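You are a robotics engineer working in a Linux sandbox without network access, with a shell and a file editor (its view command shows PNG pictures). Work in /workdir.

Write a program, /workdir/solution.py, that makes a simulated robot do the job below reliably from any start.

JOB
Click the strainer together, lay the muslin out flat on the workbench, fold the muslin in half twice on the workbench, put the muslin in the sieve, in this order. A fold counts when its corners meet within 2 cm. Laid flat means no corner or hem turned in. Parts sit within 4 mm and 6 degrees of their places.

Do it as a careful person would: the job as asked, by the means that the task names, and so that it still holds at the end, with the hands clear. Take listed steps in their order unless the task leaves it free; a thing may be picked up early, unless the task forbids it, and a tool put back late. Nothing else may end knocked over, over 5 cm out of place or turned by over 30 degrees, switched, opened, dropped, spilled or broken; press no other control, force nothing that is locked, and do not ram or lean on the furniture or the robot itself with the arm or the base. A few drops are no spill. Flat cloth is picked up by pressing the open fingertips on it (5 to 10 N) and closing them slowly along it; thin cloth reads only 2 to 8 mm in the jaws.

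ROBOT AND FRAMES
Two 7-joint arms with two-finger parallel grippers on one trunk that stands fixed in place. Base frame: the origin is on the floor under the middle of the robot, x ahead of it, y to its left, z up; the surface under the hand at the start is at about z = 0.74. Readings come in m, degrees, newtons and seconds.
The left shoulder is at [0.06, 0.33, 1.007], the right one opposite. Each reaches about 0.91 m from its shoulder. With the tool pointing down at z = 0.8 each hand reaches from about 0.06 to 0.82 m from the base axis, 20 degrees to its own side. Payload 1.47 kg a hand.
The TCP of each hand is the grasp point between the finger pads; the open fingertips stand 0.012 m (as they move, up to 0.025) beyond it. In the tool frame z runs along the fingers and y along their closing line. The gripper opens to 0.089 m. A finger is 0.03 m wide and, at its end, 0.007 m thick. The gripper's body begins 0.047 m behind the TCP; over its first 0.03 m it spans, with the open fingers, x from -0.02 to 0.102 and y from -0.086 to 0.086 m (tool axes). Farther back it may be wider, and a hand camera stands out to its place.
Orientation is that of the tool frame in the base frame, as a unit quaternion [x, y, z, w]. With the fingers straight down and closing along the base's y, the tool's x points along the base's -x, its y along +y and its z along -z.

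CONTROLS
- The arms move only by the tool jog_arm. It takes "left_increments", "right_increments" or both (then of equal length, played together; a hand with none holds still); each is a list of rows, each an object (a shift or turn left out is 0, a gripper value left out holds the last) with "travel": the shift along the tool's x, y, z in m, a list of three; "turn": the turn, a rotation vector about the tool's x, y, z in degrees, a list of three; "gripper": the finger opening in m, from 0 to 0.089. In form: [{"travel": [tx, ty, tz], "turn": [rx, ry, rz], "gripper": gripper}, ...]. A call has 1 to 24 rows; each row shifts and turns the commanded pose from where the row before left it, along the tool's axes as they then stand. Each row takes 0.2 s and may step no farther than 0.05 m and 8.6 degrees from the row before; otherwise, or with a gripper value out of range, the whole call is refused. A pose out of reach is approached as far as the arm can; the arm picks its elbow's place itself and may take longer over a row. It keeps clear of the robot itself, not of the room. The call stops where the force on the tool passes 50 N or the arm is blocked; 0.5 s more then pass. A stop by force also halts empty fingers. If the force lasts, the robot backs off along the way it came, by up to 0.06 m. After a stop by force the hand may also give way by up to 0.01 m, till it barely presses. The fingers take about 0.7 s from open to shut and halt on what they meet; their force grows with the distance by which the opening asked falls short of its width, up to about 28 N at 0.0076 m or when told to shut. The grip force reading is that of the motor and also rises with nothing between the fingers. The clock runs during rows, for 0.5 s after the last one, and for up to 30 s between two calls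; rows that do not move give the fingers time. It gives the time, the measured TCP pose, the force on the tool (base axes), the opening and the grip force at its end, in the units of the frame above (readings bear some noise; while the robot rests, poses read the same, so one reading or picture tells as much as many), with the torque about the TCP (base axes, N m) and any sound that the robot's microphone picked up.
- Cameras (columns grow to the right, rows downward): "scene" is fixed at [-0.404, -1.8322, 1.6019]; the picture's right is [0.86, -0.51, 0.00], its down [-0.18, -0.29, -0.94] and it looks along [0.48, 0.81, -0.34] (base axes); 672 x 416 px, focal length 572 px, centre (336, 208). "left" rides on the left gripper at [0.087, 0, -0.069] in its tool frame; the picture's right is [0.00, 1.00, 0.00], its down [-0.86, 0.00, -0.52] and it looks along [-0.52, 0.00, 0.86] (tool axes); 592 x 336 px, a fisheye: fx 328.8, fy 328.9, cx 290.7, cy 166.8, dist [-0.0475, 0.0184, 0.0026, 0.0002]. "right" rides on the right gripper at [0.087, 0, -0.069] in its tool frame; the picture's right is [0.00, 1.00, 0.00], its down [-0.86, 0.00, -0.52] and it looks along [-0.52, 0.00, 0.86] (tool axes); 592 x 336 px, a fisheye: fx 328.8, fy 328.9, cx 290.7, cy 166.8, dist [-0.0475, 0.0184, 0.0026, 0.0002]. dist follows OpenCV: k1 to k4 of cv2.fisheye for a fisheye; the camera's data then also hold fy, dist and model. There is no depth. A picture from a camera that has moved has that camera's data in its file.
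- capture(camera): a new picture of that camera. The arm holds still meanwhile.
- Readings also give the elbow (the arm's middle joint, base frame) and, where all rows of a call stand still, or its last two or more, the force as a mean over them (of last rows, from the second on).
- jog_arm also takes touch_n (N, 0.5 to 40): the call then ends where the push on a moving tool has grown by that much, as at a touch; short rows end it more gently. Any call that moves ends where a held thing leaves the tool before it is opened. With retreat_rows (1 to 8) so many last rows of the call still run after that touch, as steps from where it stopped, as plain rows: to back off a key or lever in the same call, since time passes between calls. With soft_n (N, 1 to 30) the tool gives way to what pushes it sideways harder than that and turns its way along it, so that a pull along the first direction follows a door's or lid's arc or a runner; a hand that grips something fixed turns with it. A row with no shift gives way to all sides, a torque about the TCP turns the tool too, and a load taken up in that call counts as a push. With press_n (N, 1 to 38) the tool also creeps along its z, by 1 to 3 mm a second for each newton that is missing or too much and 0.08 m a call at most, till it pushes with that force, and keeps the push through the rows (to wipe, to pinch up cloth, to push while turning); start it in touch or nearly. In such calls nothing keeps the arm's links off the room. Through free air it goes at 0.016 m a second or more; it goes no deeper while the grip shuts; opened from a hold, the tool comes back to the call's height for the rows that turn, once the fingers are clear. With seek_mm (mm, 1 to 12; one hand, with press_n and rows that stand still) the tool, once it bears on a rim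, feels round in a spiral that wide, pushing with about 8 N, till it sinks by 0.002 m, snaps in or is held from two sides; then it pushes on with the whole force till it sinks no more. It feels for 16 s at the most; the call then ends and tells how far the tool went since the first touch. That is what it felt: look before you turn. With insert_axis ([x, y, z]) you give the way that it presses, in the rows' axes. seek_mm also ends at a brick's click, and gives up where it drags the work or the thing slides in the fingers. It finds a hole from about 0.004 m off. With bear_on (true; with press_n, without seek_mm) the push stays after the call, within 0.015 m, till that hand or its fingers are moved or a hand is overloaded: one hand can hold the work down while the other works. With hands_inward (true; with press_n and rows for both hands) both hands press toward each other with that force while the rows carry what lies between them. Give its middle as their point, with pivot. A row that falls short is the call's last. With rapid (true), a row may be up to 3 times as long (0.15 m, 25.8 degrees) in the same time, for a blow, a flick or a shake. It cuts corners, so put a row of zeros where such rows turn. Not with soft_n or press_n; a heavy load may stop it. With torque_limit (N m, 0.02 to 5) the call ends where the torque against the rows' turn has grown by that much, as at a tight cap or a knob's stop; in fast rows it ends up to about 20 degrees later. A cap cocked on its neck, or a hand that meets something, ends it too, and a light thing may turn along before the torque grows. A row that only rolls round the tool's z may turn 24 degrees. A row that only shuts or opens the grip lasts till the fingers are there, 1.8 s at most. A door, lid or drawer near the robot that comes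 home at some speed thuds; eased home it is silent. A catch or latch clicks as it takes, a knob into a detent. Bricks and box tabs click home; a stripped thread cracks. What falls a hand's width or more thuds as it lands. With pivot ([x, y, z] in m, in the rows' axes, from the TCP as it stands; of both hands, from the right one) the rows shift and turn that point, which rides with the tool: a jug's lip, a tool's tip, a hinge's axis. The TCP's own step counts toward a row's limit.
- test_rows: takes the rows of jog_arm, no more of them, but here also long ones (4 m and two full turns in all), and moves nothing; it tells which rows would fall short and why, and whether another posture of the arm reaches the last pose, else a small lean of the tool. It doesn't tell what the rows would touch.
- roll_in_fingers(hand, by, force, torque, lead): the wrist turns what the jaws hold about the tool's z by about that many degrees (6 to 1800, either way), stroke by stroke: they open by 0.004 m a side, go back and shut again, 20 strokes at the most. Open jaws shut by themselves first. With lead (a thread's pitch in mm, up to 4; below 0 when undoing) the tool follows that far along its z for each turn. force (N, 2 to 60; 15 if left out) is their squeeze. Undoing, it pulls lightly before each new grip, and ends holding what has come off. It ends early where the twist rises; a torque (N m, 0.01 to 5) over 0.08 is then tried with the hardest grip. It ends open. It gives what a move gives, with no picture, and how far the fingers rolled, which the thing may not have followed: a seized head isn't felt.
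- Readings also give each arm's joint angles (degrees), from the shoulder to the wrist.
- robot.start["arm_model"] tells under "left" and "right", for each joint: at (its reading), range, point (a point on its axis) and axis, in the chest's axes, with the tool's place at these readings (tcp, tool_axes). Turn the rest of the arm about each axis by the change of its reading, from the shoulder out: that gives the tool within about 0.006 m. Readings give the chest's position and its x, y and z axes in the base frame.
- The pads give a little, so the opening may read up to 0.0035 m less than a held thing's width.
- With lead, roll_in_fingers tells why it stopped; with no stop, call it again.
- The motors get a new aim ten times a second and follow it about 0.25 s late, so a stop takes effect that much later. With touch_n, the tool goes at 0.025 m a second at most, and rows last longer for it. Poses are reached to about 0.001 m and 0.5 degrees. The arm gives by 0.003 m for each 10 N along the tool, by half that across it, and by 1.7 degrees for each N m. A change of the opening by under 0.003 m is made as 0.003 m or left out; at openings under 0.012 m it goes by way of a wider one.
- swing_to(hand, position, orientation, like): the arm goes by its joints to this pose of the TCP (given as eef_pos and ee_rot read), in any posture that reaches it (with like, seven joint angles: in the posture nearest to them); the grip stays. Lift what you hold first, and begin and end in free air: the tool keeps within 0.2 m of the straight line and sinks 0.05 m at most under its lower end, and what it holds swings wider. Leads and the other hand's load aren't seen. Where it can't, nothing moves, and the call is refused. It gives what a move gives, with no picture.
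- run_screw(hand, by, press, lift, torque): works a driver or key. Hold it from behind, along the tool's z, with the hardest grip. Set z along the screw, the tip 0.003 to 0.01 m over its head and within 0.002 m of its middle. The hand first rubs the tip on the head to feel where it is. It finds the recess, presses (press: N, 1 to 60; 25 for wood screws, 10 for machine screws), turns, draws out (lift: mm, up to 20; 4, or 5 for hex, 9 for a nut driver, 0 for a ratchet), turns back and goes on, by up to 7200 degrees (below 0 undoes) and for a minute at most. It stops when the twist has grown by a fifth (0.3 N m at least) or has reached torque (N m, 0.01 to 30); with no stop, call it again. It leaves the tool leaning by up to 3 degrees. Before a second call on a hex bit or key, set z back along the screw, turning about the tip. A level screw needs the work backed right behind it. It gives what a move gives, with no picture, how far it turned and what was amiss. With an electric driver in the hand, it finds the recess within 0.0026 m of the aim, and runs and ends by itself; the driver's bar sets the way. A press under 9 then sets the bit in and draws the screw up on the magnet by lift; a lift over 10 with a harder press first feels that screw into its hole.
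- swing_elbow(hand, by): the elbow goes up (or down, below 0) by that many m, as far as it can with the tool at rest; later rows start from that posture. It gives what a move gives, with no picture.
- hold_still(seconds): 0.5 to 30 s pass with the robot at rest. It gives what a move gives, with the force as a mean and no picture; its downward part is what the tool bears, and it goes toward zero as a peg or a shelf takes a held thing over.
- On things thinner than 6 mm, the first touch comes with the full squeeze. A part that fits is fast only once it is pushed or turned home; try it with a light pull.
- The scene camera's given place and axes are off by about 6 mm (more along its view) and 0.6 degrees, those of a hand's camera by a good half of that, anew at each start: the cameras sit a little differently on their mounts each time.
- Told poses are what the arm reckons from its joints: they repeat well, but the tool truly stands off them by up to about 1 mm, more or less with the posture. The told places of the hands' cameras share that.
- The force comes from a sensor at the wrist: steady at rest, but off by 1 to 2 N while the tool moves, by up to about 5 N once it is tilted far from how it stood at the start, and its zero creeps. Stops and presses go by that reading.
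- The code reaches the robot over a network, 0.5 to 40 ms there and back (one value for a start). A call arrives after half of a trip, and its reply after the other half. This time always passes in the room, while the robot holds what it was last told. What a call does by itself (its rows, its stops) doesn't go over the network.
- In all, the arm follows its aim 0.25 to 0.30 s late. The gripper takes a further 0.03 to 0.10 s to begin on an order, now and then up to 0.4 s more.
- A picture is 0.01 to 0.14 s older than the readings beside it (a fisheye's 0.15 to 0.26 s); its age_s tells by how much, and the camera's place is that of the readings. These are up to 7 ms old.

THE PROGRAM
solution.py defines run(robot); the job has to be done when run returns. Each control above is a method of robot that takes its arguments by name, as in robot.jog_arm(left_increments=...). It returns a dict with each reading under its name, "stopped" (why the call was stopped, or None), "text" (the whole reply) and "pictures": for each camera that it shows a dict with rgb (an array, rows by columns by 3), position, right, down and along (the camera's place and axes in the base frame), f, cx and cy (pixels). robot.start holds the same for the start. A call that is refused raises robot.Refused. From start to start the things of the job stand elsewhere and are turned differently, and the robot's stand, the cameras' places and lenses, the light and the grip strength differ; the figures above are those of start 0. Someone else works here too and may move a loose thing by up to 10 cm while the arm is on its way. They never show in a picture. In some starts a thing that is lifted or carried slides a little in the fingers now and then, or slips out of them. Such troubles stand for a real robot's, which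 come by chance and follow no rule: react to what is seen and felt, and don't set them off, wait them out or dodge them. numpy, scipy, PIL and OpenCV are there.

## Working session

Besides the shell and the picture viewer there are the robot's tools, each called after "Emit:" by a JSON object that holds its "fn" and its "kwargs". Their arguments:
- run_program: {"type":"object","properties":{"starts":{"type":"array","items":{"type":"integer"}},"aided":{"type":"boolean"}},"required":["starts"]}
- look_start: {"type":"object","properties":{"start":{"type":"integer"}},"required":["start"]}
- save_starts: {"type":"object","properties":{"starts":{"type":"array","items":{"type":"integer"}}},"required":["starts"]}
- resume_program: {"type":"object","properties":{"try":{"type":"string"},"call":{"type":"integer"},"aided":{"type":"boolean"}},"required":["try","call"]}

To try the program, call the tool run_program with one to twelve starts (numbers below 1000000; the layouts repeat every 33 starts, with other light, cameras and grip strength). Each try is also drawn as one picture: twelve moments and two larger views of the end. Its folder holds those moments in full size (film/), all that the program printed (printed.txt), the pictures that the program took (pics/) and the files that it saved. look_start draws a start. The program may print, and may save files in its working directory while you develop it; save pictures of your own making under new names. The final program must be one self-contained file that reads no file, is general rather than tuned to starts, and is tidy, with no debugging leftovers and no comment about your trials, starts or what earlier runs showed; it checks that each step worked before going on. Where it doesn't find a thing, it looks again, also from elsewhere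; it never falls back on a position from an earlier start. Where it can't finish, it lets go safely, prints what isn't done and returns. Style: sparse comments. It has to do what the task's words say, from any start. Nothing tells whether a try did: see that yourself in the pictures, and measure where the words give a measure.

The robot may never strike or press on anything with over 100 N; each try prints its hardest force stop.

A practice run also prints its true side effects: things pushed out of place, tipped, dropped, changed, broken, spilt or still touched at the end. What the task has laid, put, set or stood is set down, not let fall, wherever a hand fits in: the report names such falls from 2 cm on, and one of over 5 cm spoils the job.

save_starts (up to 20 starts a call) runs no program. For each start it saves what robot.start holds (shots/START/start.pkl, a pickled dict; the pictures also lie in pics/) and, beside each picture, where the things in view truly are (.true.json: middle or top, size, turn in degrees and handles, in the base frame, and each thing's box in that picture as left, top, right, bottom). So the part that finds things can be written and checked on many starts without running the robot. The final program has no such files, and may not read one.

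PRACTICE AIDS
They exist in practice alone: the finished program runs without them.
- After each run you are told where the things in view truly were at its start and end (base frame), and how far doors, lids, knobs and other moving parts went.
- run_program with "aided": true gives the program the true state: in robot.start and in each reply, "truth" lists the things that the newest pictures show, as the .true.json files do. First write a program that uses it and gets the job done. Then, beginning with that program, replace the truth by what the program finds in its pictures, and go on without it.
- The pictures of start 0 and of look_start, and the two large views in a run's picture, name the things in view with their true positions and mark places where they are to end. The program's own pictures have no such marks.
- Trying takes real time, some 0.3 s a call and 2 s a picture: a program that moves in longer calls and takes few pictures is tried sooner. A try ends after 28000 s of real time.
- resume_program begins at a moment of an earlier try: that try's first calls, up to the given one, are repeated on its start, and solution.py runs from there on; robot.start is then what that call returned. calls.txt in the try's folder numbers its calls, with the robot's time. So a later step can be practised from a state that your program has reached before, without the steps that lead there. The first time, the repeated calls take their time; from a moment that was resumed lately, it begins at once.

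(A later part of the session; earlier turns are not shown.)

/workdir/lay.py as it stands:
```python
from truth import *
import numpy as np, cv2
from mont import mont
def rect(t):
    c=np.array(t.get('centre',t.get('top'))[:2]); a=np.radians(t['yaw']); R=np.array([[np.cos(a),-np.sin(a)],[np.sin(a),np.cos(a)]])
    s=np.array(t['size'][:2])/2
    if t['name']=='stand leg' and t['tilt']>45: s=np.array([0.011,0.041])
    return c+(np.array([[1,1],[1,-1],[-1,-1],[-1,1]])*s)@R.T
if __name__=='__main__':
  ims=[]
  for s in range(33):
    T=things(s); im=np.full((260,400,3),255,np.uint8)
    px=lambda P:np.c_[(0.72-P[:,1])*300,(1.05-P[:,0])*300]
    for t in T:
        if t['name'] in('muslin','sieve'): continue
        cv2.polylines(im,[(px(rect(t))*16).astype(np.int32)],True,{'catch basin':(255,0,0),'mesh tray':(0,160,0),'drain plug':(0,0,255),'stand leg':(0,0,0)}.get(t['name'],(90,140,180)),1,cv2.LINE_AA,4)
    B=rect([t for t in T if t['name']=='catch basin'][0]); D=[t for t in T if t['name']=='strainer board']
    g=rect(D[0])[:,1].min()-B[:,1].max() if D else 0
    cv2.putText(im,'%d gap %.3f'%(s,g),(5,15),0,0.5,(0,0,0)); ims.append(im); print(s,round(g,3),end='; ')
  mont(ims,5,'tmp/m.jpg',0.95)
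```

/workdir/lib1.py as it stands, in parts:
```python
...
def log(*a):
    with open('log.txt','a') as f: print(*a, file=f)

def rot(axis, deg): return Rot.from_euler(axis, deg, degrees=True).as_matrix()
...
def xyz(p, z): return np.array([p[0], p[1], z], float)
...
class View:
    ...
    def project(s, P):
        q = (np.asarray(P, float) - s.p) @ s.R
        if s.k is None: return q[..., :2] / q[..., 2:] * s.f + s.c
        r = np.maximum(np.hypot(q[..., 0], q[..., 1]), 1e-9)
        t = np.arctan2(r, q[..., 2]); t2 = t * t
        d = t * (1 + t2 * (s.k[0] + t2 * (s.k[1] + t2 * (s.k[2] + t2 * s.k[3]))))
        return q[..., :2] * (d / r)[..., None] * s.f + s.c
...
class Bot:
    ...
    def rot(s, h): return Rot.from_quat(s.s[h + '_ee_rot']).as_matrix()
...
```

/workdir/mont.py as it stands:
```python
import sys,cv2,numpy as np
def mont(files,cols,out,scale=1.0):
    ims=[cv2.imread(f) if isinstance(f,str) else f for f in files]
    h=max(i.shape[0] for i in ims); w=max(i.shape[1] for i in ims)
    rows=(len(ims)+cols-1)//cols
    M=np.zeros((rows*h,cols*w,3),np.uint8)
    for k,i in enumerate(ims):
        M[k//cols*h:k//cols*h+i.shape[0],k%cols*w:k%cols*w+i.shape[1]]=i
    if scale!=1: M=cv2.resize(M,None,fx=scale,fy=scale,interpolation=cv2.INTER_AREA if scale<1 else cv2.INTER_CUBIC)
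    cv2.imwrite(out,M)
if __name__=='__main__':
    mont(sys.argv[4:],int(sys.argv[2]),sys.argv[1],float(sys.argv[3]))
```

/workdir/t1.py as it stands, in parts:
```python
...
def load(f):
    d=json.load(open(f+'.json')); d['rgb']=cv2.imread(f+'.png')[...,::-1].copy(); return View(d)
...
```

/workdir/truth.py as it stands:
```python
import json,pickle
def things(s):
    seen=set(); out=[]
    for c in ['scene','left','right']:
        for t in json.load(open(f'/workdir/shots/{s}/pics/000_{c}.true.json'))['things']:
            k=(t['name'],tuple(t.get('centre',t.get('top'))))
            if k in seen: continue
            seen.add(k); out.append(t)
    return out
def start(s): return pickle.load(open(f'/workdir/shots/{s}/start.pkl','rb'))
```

View /workdir/tmp/m.jpg

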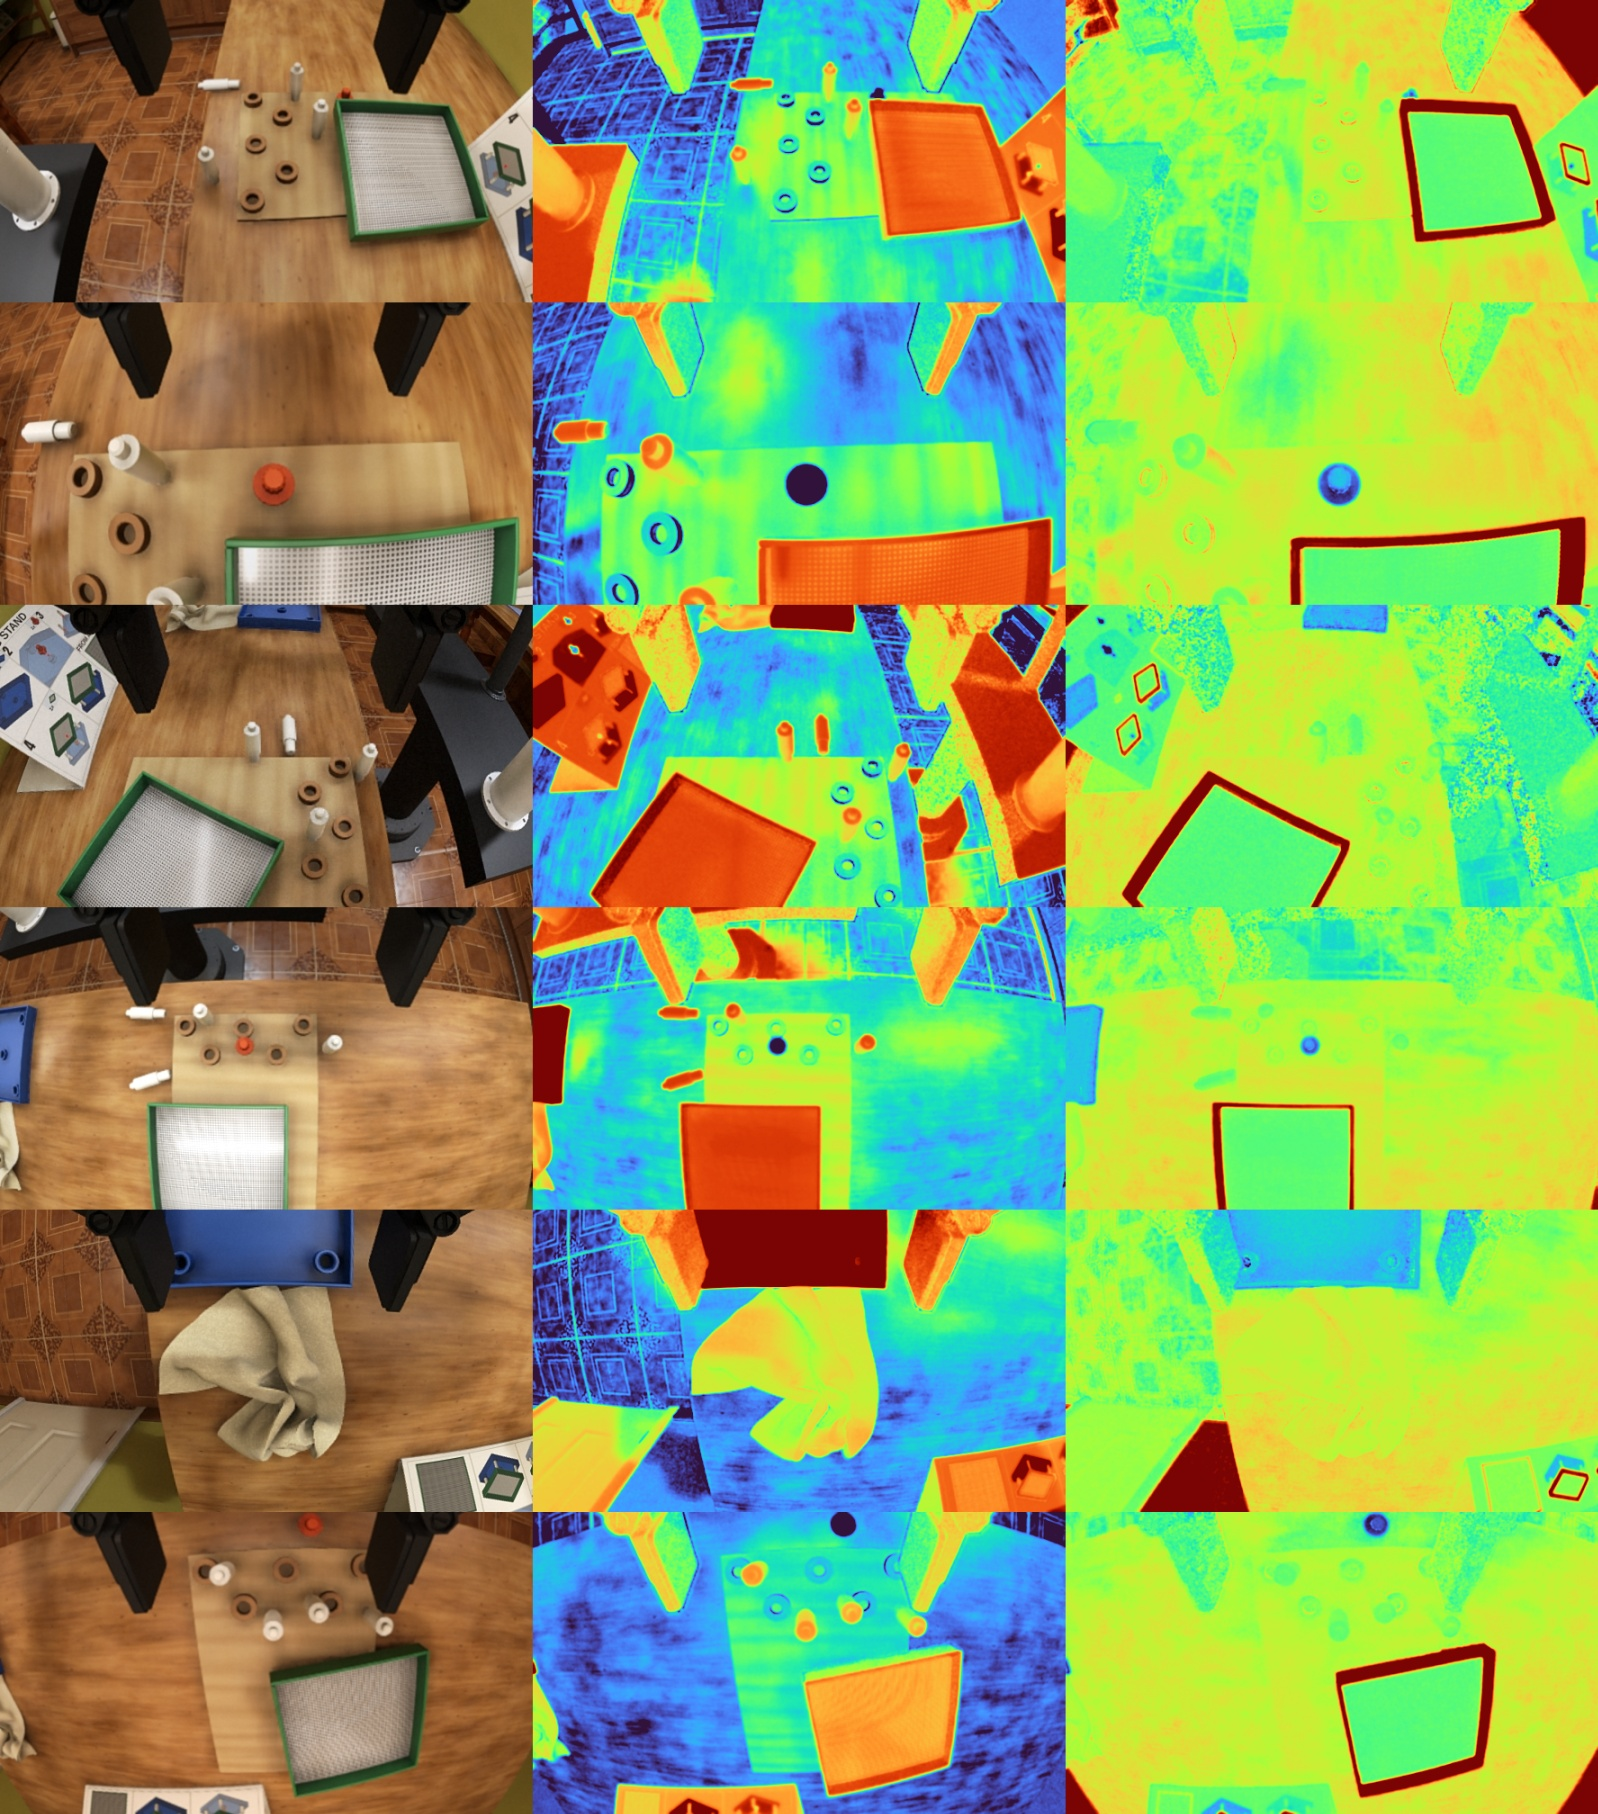

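```bash
cd /workdir; python3 - <<'E'
import sys; sys.path.insert(0,'/workdir')
from truth import *
import numpy as np
for s in range(33):
    T=things(s); W=[t for t in T if t['name']=='workbench']
    B=[t for t in T if t['name']=='catch basin'][0]['centre']
    xe=W[0]['top'][0]-0.39 if W else B[0]-0.13; yr=W[0]['top'][1]-0.74 if W else 0
    f=lambda t:'(%d %d%s)'%(t['centre'][0]*100,t['centre'][1]*100,' T%d/%d'%(t['tilt'],t['yaw']) if t['tilt']>2 else '')
    print(s,'xe%d yr%d'%(round(xe*100),round(yr*100)),'L',*[f(t) for t in T if t['name']=='stand leg'],'P',*[f(t) for t in T if t['name']=='drain plug'],'T',*[f(t)+'%d'%(t['yaw']%90) for t in T if t['name']=='mesh tray'])
E
```

```text
0 xe39 yr-44 L (41 40) (52 48) (56 40) (75 26) P (53 29) T (72 43)87
1 xe34 yr-44 L (47 18 T90/1) (44 36) (52 23) (36 26) P (45 49) T (63 43)64
2 xe39 yr-34 L (54 54) (57 46) (39 59 T90/-90) (41 38) P (63 53) T (71 38 T3/89)89
3 xe34 yr-44 L (45 46) (35 22) (51 23) (35 43 T90/-93) P (35 35) T (65 40)78
4 xe40 yr0 L (40 33) (68 32) (46 24) (46 47 T90/-178) P (63 40) T (63 17 T3/90)0
5 xe34 yr-49 L (41 24) (51 13 T90/-163) (39 11 T90/-4) (45 44) P (45 30) T (66 26)0
6 xe34 yr-39 L (56 26) (49 25 T90/0) (42 58 T90/-176) (40 48) P (39 38) T (62 53)49
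7 xe24 yr-44 L (34 49) (31 39) (28 35) (33 25) P (37 36) T (54 32)4
8 xe29 yr-44 L (41 40) (42 48) (37 29) (43 35) P (31 40) T (59 48 T3/101)11
9 xe24 yr-44 L (39 24) (38 28) (32 49) (47 29) P (29 29) T (50 45 T3/-100)80
10 xe24 yr-44 L (26 46) (32 36) (35 24) (35 32) P (34 47) T (53 38)69
11 xe29 yr-39 L (53 51) (52 45) (37 35) (37 30) P (31 52) T (57 26 T3/-128)52
12 xe29 yr-39 L (42 45) (47 45) (37 54) (37 43) P (29 35 T113/94) T (56 26 T3/-99)81
13 xe29 yr-44 L (30 23) (32 19 T90/169) (37 39) (32 28) P (40 44) T (59 33)10
14 xe29 yr-39 L (40 51 T90/151) (36 46 T90/-161) (37 33) (31 31) P (40 28) T (60 39 T3/1)1
15 xe29 yr-54 L (33 30) (35 11) (41 25) (41 33) P (42 39) T (60 31)7
16 xe29 yr-34 L (40 56) (34 52) (56 34) (42 35) P (32 58) T (60 51)87
17 xe34 yr-44 L (45 22) (35 24) (39 46) (49 46 T90/-107) P (46 37) T (69 44)88
18 xe39 yr-49 L (40 28 T90/95) (53 35) (51 29) (58 6) P (46 35) T (68 33)6
19 xe34 yr-49 L (44 41) (45 33) (44 16) (40 25) P (36 41) T (64 27)82
20 xe39 yr-49 L (52 43) (61 23) (40 27 T90/-91) (41 32) P (53 16 T113/-61) T (68 40 T3/-74)16
21 xe39 yr-49 L (40 17) (67 39) (49 19) (53 44) P (60 42) T (69 22 T3/-72)18
22 xe29 yr-49 L (58 25) (50 22) (41 21) (30 28 T90/99) P (32 44) T (62 40)9
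23 xe39 yr-44 L (49 38) (41 31) (51 48) (52 44) P (42 41) T (68 28 T3/74)74
24 xe29 yr-39 L (35 31) (41 48) (31 45) (31 28) P (41 27) T (59 47 T3/-18)72
25 xe29 yr-44 L (33 21) (34 31) (38 34) (48 20 T90/10) P (43 24) T (57 43)15
26 xe34 yr-39 L (36 54) (41 46) (50 32) (49 41) P (36 38) T (66 48)83
27 xe29 yr-44 L (39 49) (31 24) (45 42) (46 28) P (40 39) T (60 39)7
28 xe29 yr-44 L (29 37 T90/99) (43 45) (39 29) (45 26) P (30 34) T (59 30)12
29 xe24 yr-44 L (59 32) (27 26 T90/99) (35 30) (35 36) P (28 35 T52/-101) T (53 46 T3/104)14
30 xe39 yr-49 L (44 28) (46 38) (50 31) (44 17) P (50 43) T (67 38)72
31 xe29 yr-44 L (46 27) (30 23) (51 26) (35 32) P (47 45) T (63 43)87
32 xe24 yr-34 L (34 44) (27 59) (34 32) (31 39) P (29 49) T (55 39 T3/75)75
```

Emit:
{"fn": "run_program", "kwargs": {"starts": [111,119,128,117,120,114], "aided": true}}

```text
start 111: the program ran to its end; ended at 36 s after 22 calls; force stops 0; side effects: none; picture: runs/033_start111/film.png
truly, at the start (base frame, m): catch basin middle [0.419, -0.261, 0.758], turned -84.0 degrees; mesh tray middle [0.564, 0.269, 0.769], turned -99.0 degrees; drain plug middle [0.293, 0.352, 0.753], turned 94.0 degrees; stand leg middle [0.425, 0.453, 0.79], turned 41.0 degrees; stand leg middle [0.473, 0.457, 0.79], turned -19.0 degrees; stand leg middle [0.374, 0.542, 0.781], turned 126.0 degrees; stand leg middle [0.375, 0.43, 0.79], turned -6.0 degrees; muslin middle [0.661, -0.238, 0.759], its own corners [[0.753, -0.175, 0.741], [0.717, -0.287, 0.741], [0.668, -0.389, 0.752], [0.53, -0.172, 0.742]], 35% lying open; workbench top [0.68, 0.35, 0.74], turned -90.0 degrees; sieve top [0.564, 0.269, 0.764], turned -99.0 degrees; strainer board middle [0.505, 0.405, 0.751], turned -90.0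 degrees
truly, at the end (base frame, m): catch basin middle [0.419, -0.261, 0.758], turned -84.0 degrees; mesh tray middle [0.564, 0.269, 0.769], turned -99.0 degrees; drain plug middle [0.293, 0.352, 0.753], turned 94.0 degrees; stand leg middle [0.425, 0.453, 0.79], turned 41.0 degrees; stand leg middle [0.473, 0.457, 0.79], turned -19.0 degrees; stand leg middle [0.374, 0.542, 0.781], turned 126.0 degrees; stand leg middle [0.375, 0.43, 0.79], turned -6.0 degrees; muslin middle [0.661, -0.238, 0.759], its own corners [[0.753, -0.175, 0.741], [0.717, -0.287, 0.741], [0.668, -0.389, 0.752], [0.53, -0.172, 0.742]], 35% lying open; workbench top [0.68, 0.35, 0.74], turned -90.0 degrees; sieve top [0.564, 0.269, 0.764], turned -99.0 degrees; strainer board middle [0.505, 0.405, 0.751], turned -90.0 degrees

start 119: the program ran to its end; ended at 41 s after 24 calls; force stops 0; side effects: none; picture: runs/033_start119/film.png
truly, at the start (base frame, m): catch basin middle [0.528, -0.315, 0.758], turned -92.0 degrees; mesh tray middle [0.685, 0.409, 0.769], turned -74.0 degrees; drain plug middle [0.537, 0.164, 0.753], turned -61.0 degrees; stand leg middle [0.523, 0.433, 0.79], turned -82.0 degrees; stand leg middle [0.616, 0.232, 0.79], turned -37.0 degrees; stand leg middle [0.405, 0.278, 0.751], turned -91.0 degrees; stand leg middle [0.414, 0.329, 0.781], turned 92.0 degrees; muslin middle [0.761, -0.337, 0.76], its own corners [[0.853, -0.275, 0.741], [0.817, -0.387, 0.741], [0.765, -0.486, 0.759], [0.64, -0.275, 0.759]], 33% lying open; workbench top [0.78, 0.25, 0.74], turned -90.0 degrees; sieve top [0.685, 0.409, 0.764], turned -74.0 degrees; strainer board middle [0.628, 0.322, 0.751], turned -88.0 degrees
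truly, at the end (base frame, m): catch basin middle [0.528, -0.315, 0.758], turned -92.0 degrees; mesh tray middle [0.685, 0.409, 0.769], turned -74.0 degrees; drain plug middle [0.537, 0.164, 0.753], turned -61.0 degrees; stand leg middle [0.523, 0.433, 0.79], turned -82.0 degrees; stand leg middle [0.616, 0.232, 0.79], turned -37.0 degrees; stand leg middle [0.405, 0.278, 0.751], turned -91.0 degrees; stand leg middle [0.414, 0.329, 0.781], turned 92.0 degrees; muslin middle [0.761, -0.337, 0.76], its own corners [[0.853, -0.275, 0.741], [0.817, -0.387, 0.741], [0.765, -0.486, 0.759], [0.64, -0.275, 0.759]], 33% lying open; workbench top [0.78, 0.25, 0.74], turned -90.0 degrees; sieve top [0.685, 0.409, 0.764], turned -74.0 degrees; strainer board middle [0.628, 0.322, 0.751], turned -88.0 degrees

start 128: the program ran to its end; ended at 40 s after 22 calls; force stops 0; side effects: none; picture: runs/033_start128/film.png
truly, at the start (base frame, m): catch basin middle [0.38, -0.236, 0.758], turned -92.0 degrees; mesh tray middle [0.536, 0.462, 0.769], turned 104.0 degrees; drain plug middle [0.281, 0.359, 0.756], turned -101.0 degrees; stand leg middle [0.597, 0.32, 0.79], turned 98.0 degrees; stand leg middle [0.27, 0.268, 0.751], turned 99.0 degrees; stand leg middle [0.357, 0.304, 0.79], turned 36.0 degrees; stand leg middle [0.352, 0.366, 0.79], turned 85.0 degrees; muslin middle [0.612, -0.287, 0.759], its own corners [[0.703, -0.224, 0.741], [0.667, -0.337, 0.741], [0.617, -0.439, 0.751], [0.492, -0.204, 0.756]], 34% lying open; workbench top [0.63, 0.3, 0.74], turned -90.0 degrees; sieve top [0.536, 0.461, 0.764], turned 104.0 degrees; strainer board middle [0.48, 0.379, 0.751], turned -78.0 degrees; strainer leaflet middle [0.83, 0.132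, 0.873], turned -92.0 degrees
truly, at the end (base frame, m): catch basin middle [0.38, -0.236, 0.758], turned -92.0 degrees; mesh tray middle [0.536, 0.462, 0.769], turned 104.0 degrees; drain plug middle [0.281, 0.359, 0.756], turned -101.0 degrees; stand leg middle [0.597, 0.32, 0.79], turned 98.0 degrees; stand leg middle [0.27, 0.268, 0.751], turned 99.0 degrees; stand leg middle [0.357, 0.304, 0.79], turned 36.0 degrees; stand leg middle [0.352, 0.366, 0.79], turned 85.0 degrees; muslin middle [0.612, -0.287, 0.759], its own corners [[0.703, -0.224, 0.741], [0.667, -0.337, 0.741], [0.617, -0.439, 0.751], [0.492, -0.204, 0.756]], 34% lying open; workbench top [0.63, 0.3, 0.74], turned -90.0 degrees; sieve top [0.536, 0.461, 0.764], turned 104.0 degrees; strainer board middle [0.48, 0.379, 0.751], turned -78.0 degrees

start 117: the program ran to its end; ended at 43 s after 24 calls; force stops 0; side effects: none; picture: runs/033_start117/film.png
truly, at the start (base frame, m): catch basin middle [0.517, -0.324, 0.758], turned -87.0 degrees; mesh tray middle [0.683, 0.333, 0.773], turned -84.0 degrees; drain plug middle [0.46, 0.353, 0.766], turned -125.0 degrees; stand leg middle [0.4, 0.287, 0.751], turned 95.0 degrees; stand leg middle [0.533, 0.351, 0.79], turned -51.0 degrees; stand leg middle [0.518, 0.294, 0.79], turned 28.0 degrees; stand leg middle [0.588, 0.066, 0.781], turned -146.0 degrees; muslin middle [0.761, -0.338, 0.759], its own corners [[0.853, -0.275, 0.741], [0.817, -0.387, 0.741], [0.768, -0.489, 0.752], [0.63, -0.271, 0.742]], 35% lying open; workbench top [0.78, 0.25, 0.74], turned -90.0 degrees; sieve top [0.683, 0.333, 0.767], turned -84.0 degrees; strainer board middle [0.623, 0.327, 0.751], turned -84.0 degrees
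truly, at the end (base frame, m): catch basin middle [0.517, -0.324, 0.758], turned -87.0 degrees; mesh tray middle [0.683, 0.333, 0.773], turned -84.0 degrees; drain plug middle [0.46, 0.353, 0.766], turned -125.0 degrees; stand leg middle [0.4, 0.287, 0.751], turned 95.0 degrees; stand leg middle [0.533, 0.351, 0.79], turned -51.0 degrees; stand leg middle [0.518, 0.294, 0.79], turned 28.0 degrees; stand leg middle [0.588, 0.066, 0.781], turned -146.0 degrees; muslin middle [0.761, -0.338, 0.759], its own corners [[0.853, -0.275, 0.741], [0.817, -0.387, 0.741], [0.768, -0.489, 0.752], [0.63, -0.271, 0.742]], 35% lying open; workbench top [0.78, 0.25, 0.74], turned -90.0 degrees; sieve top [0.683, 0.333, 0.767], turned -84.0 degrees; strainer board middle [0.623, 0.327, 0.751], turned -84.0 degrees

start 120: the program ran to its end; ended at 38 s after 22 calls; force stops 0; side effects: none; picture: runs/033_start120/film.png
truly, at the start (base frame, m): catch basin middle [0.515, -0.327, 0.758], turned -91.0 degrees; mesh tray middle [0.694, 0.223, 0.769], turned -72.0 degrees; drain plug middle [0.608, 0.429, 0.766], turned 39.0 degrees; stand leg middle [0.409, 0.174, 0.781], turned 94.0 degrees; stand leg middle [0.67, 0.396, 0.79], turned 77.0 degrees; stand leg middle [0.498, 0.195, 0.79], turned -143.0 degrees; stand leg middle [0.531, 0.442, 0.781], turned -53.0 degrees; muslin middle [0.761, -0.337, 0.759], its own corners [[0.853, -0.275, 0.741], [0.817, -0.387, 0.741], [0.768, -0.489, 0.753], [0.63, -0.271, 0.742]], 35% lying open; workbench top [0.78, 0.25, 0.74], turned -90.0 degrees; sieve top [0.694, 0.223, 0.764], turned -72.0 degrees; strainer board middle [0.605, 0.305, 0.751], turned -90.0 degrees
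truly, at the end (base frame, m): catch basin middle [0.515, -0.327, 0.758], turned -91.0 degrees; mesh tray middle [0.694, 0.223, 0.769], turned -72.0 degrees; drain plug middle [0.608, 0.429, 0.766], turned 39.0 degrees; stand leg middle [0.409, 0.174, 0.781], turned 94.0 degrees; stand leg middle [0.67, 0.396, 0.79], turned 77.0 degrees; stand leg middle [0.498, 0.195, 0.79], turned -143.0 degrees; stand leg middle [0.531, 0.442, 0.781], turned -53.0 degrees; muslin middle [0.761, -0.337, 0.759], its own corners [[0.853, -0.275, 0.741], [0.817, -0.387, 0.741], [0.768, -0.489, 0.753], [0.63, -0.271, 0.742]], 35% lying open; workbench top [0.78, 0.25, 0.74], turned -90.0 degrees; sieve top [0.694, 0.223, 0.764], turned -72.0 degrees; strainer board middle [0.605, 0.305, 0.751], turned -90.0 degrees

start 114: the program ran to its end; ended at 42 s after 22 calls; force stops 0; side effects: none; picture: runs/033_start114/film.png
truly, at the start (base frame, m): catch basin middle [0.417, -0.297, 0.758], turned -87.0 degrees; mesh tray middle [0.601, 0.312, 0.773], turned -83.0 degrees; drain plug middle [0.423, 0.393, 0.757], turned 174.0 degrees; stand leg middle [0.339, 0.306, 0.79], turned 75.0 degrees; stand leg middle [0.355, 0.115, 0.781], turned -6.0 degrees; stand leg middle [0.41, 0.252, 0.79], turned 51.0 degrees; stand leg middle [0.413, 0.332, 0.79], turned 52.0 degrees; muslin middle [0.661, -0.388, 0.759], its own corners [[0.753, -0.326, 0.741], [0.717, -0.437, 0.741], [0.665, -0.538, 0.757], [0.531, -0.317, 0.742]], 35% lying open; workbench top [0.68, 0.2, 0.74], turned -90.0 degrees; sieve top [0.601, 0.312, 0.767], turned -83.0 degrees; strainer board middle [0.505, 0.255, 0.751], turned -90.0 degrees
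truly, at the end (base frame, m): catch basin middle [0.417, -0.297, 0.758], turned -87.0 degrees; mesh tray middle [0.601, 0.312, 0.773], turned -83.0 degrees; drain plug middle [0.423, 0.393, 0.757], turned 174.0 degrees; stand leg middle [0.339, 0.306, 0.79], turned 75.0 degrees; stand leg middle [0.355, 0.115, 0.781], turned -6.0 degrees; stand leg middle [0.41, 0.252, 0.79], turned 51.0 degrees; stand leg middle [0.413, 0.332, 0.79], turned 52.0 degrees; muslin middle [0.661, -0.388, 0.759], its own corners [[0.753, -0.326, 0.741], [0.717, -0.437, 0.741], [0.665, -0.538, 0.757], [0.531, -0.317, 0.742]], 35% lying open; workbench top [0.68, 0.2, 0.74], turned -90.0 degrees; sieve top [0.601, 0.312, 0.767], turned -83.0 degrees; strainer board middle [0.505, 0.255, 0.751], turned -90.0 degrees
```

```bash
cd /workdir; cat > data.py <<'E'
import glob,pickle,numpy as np,cv2
from mont import mont
def dirs(): return sorted(glob.glob('/workdir/runs/032_*')+glob.glob('/workdir/runs/033_*'),key=lambda d:int(d.split('start')[1]))
def caps(d,pat='*'): return [pickle.load(open(f,'rb')) for f in sorted(glob.glob(d+'/cap_*_'+pat+'.pkl'))]
def truth(d):
    out={}
    for p,st in caps(d):
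        for t in st.get('truth',[]):
            c=t.get('centre',t.get('top')); out[(t['name'],round(c[0]/0.02),round(c[1]/0.02)) if t['name']=='stand leg' else t['name']]=t
    return list(out.values())
def named(T,n): return [t for t in T if t['name']==n]
E
python3 - <<'E'
import sys; sys.path.insert(0,'/workdir')
from data import *
from lib1 import *
ims=[]
for d in dirs():
    T=truth(d); P=named(T,'drain plug')[0]
    if P['tilt']<5: continue
    for p,st in caps(d,'L*'):
        v=View(p); uv=v.project(P['centre']); r=np.linalg.norm(v.p-P['centre']); k=int(0.04*330/r)
        if not(0<uv[0]<592 and 0<uv[1]<336): continue
        c=cv2.getRectSubPix(v.rgb[...,::-1].copy(),(2*k,2*k),tuple(uv)); ims.append(cv2.resize(c,(240,240),interpolation=cv2.INTER_CUBIC))
mont(ims,7,'tmp/m.jpg')
print(caps(dirs()[0])[0][0].keys())
E
```

```text
dict_keys(['position', 'right', 'down', 'along', 'f', 'cx', 'cy', 'fy', 'dist', 'model', 'age_s', 'rgb'])
```

View /workdir/tmp/m.jpg

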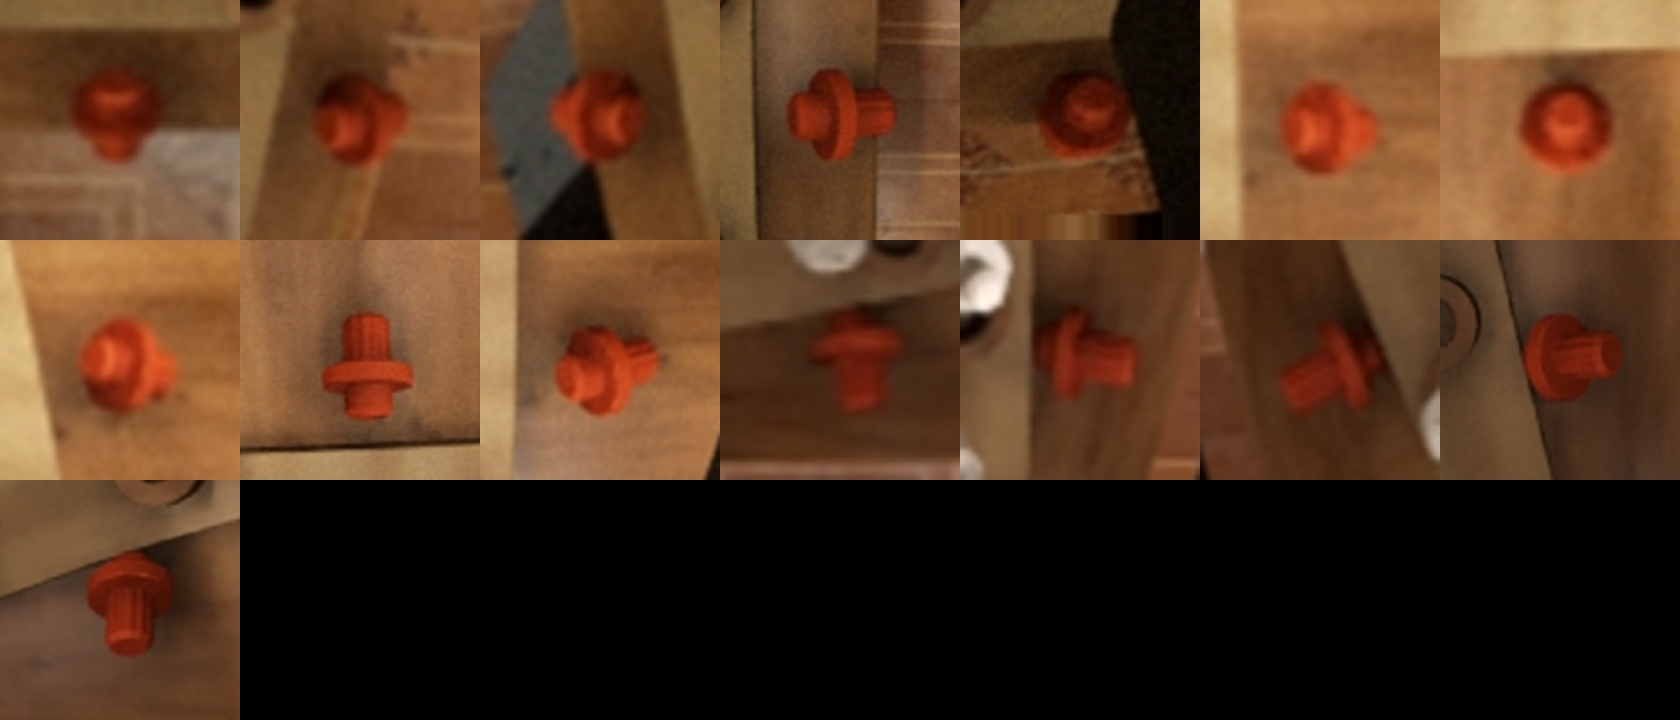

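```bash
cd /workdir; cat > stat.py.tmp <<'E'
E
rm stat.py.tmp; python3 - <<'E'
import sys; sys.path.insert(0,'/workdir')
from data import *
from lib1 import *
from lay import rect
def samp(v,F,P):
    uv=v.project(P); ok=(uv[:,0]>5)&(uv[:,0]<585)&(uv[:,1]>5)&(uv[:,1]<212)
    uv=uv[ok].round().astype(int); return F[uv[:,1],uv[:,0]]
rng=np.random.default_rng(0)
def box(c,hx,hy,z,yaw=0,n=300): return np.c_[rng.uniform(-hx,hx,n),rng.uniform(-hy,hy,n),np.zeros(n)]@rot('z',yaw).T+xyz(c,z)
for d in dirs():
    T=truth(d); g=lambda n:named(T,n)[0]
    W=g('workbench'); xe=W['top'][0]-0.39; yr=W['top'][1]-0.74
    S={'bench':box([xe+0.2,yr+0.45],0.18,0.08,0.74),'board':box(np.array(g('strainer board')['centre'])-[0.1,0,0],0.06,0.09,0.749),'mesh':box(g('mesh tray')['centre'],0.05,0.05,0.767),
       'leg':np.concatenate([box(t['centre'],0.002,0.002,t['foot_top_z'][1]-0.006,n=20) for t in named(T,'stand leg')]),'plug':box(g('drain plug')['centre'],0.004,0.004,g('drain plug')['centre'][2]),
       'cloth':box(g('muslin')['centre'],0.05,0.05,0.77),'basin':box(g('catch basin')['centre'],0.07,0.07,0.745)}
    line=d[-3:]+' yb-yr %.2f'%(rect(g('strainer board'))[:,1].min()-yr)
    for pat,ks in (('L[1-4]',('bench','board','leg','plug')),('R[1M]',('bench','cloth','basin'))):
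        acc={k:[] for k in ks}
        for p,st in caps(d,pat):
            v=View(p); L=np.log(cv2.GaussianBlur(v.rgb.astype(np.float32),(0,0),0.8)+6); F=np.dstack([L[...,2]-L[...,0],L[...,1]-(L[...,0]+L[...,2])/2])
            for k in ks: acc[k].append(samp(v,F,S[k]))
        for k in ks:
            a=np.concatenate(acc[k]); line+=' %s %d[%d %d]/%d'%(k[:3],*(np.percentile(a[:,0],[50,10,90])*100),np.median(a[:,1])*100)
        line+=' |'
    print(line)
E
```

```text
t99 yb-yr 0.69 ben -112[-121 -103]/10 boa -75[-90 -62]/7 leg -18[-30 -10]/1 plu -184[-225 -149]/-12 | ben -92[-101 -79]/7 clo -49[-65 -34]/8 bas 74[62 83]/-7 |
100 yb-yr 0.67 ben -92[-103 -82]/8 boa -51[-65 -24]/6 leg -5[-22 -2]/0 plu -172[-216 -135]/-17 | ben -78[-92 -63]/5 clo -31[-48 -18]/5 bas 91[83 97]/-7 |
101 yb-yr 0.66 ben -91[-101 -79]/10 boa -64[-76 -57]/7 leg -14[-29 -4]/1 plu -188[-207 -146]/-17 | ben -71[-88 -56]/7 clo -34[-50 -24]/4 bas 45[39 63]/-11 |
102 yb-yr 0.65 ben -112[-123 -101]/11 boa -74[-87 -67]/9 leg -26[-33 -16]/3 plu -224[-240 -187]/-16 | ben -96[-113 -84]/9 clo -51[-68 -39]/10 bas 80[74 86]/-5 |
103 yb-yr 0.67 ben -102[-112 -87]/11 boa -57[-71 -15]/9 leg -10[-22 -3]/1 plu -178[-203 -141]/-11 | ben -82[-96 -67]/9 clo -45[-64 -29]/9 bas 86[79 93]/-4 |
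104 yb-yr 0.67 ben -89[-97 -79]/10 boa -49[-62 -43]/8 leg -4[-9 0]/1 plu -137[-211 -125]/-12 | ben -78[-94 -65]/9 clo -35[-48 -24]/8 bas 78[61 88]/-5 |
105 yb-yr 0.68 ben -101[-110 -91]/9 boa -70[-79 -61]/7 leg -12[-16 -10]/0 plu -204[-232 -169]/-20 | ben -80[-96 -66]/7 clo -44[-57 -36]/8 bas 82[69 92]/-7 |
106 yb-yr 0.64 ben -89[-100 -80]/9 boa -61[-80 -52]/7 leg -12[-20 -4]/4 plu -181[-221 -153]/-18 | ben -87[-101 -76]/3 clo -44[-63 -35]/5 bas 77[59 84]/-10 |
107 yb-yr 0.68 ben -111[-122 -102]/8 boa -78[-86 -61]/6 leg -26[-36 -20]/1 plu -220[-240 -177]/-18 | ben -81[-98 -72]/4 clo -42[-59 -30]/6 bas 84[76 88]/-8 |
108 yb-yr 0.67 ben -90[-100 -78]/7 boa -58[-76 -7]/4 leg -6[-9 -4]/0 plu -200[-210 -175]/-24 | ben -67[-82 -54]/4 clo -23[-42 -16]/5 bas 100[88 112]/-7 |
109 yb-yr 0.66 ben -98[-110 -90]/9 boa -68[-79 -19]/7 leg -27[-39 -18]/4 plu -221[-237 -190]/-18 | ben -83[-97 -73]/5 clo -39[-55 -31]/6 bas 84[72 92]/-8 |Traceback (most recent call last):
  File "<stdin>", line 23, in <module>
    return _quantile_unchecked(
        a, q, axis, out, overwrite_input, method, keepdims, weights)
    return _ureduce(a,
                    func=_quantile_ureduce_func,
    ...<5 lines>...
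                    overwrite_input=overwrite_input,
                    method=method)
    r = func(a, **kwargs)
    result = _quantile(arr,
                       quantiles=q,
    ...<2 lines>...
                       out=out,
                       weights=wgt)
    slices_having_nans = np.isnan(arr[-1, ...])
                                  ~~~^^^^^^^^^
IndexError: index -1 is out of bounds for axis 0 with size 0
```

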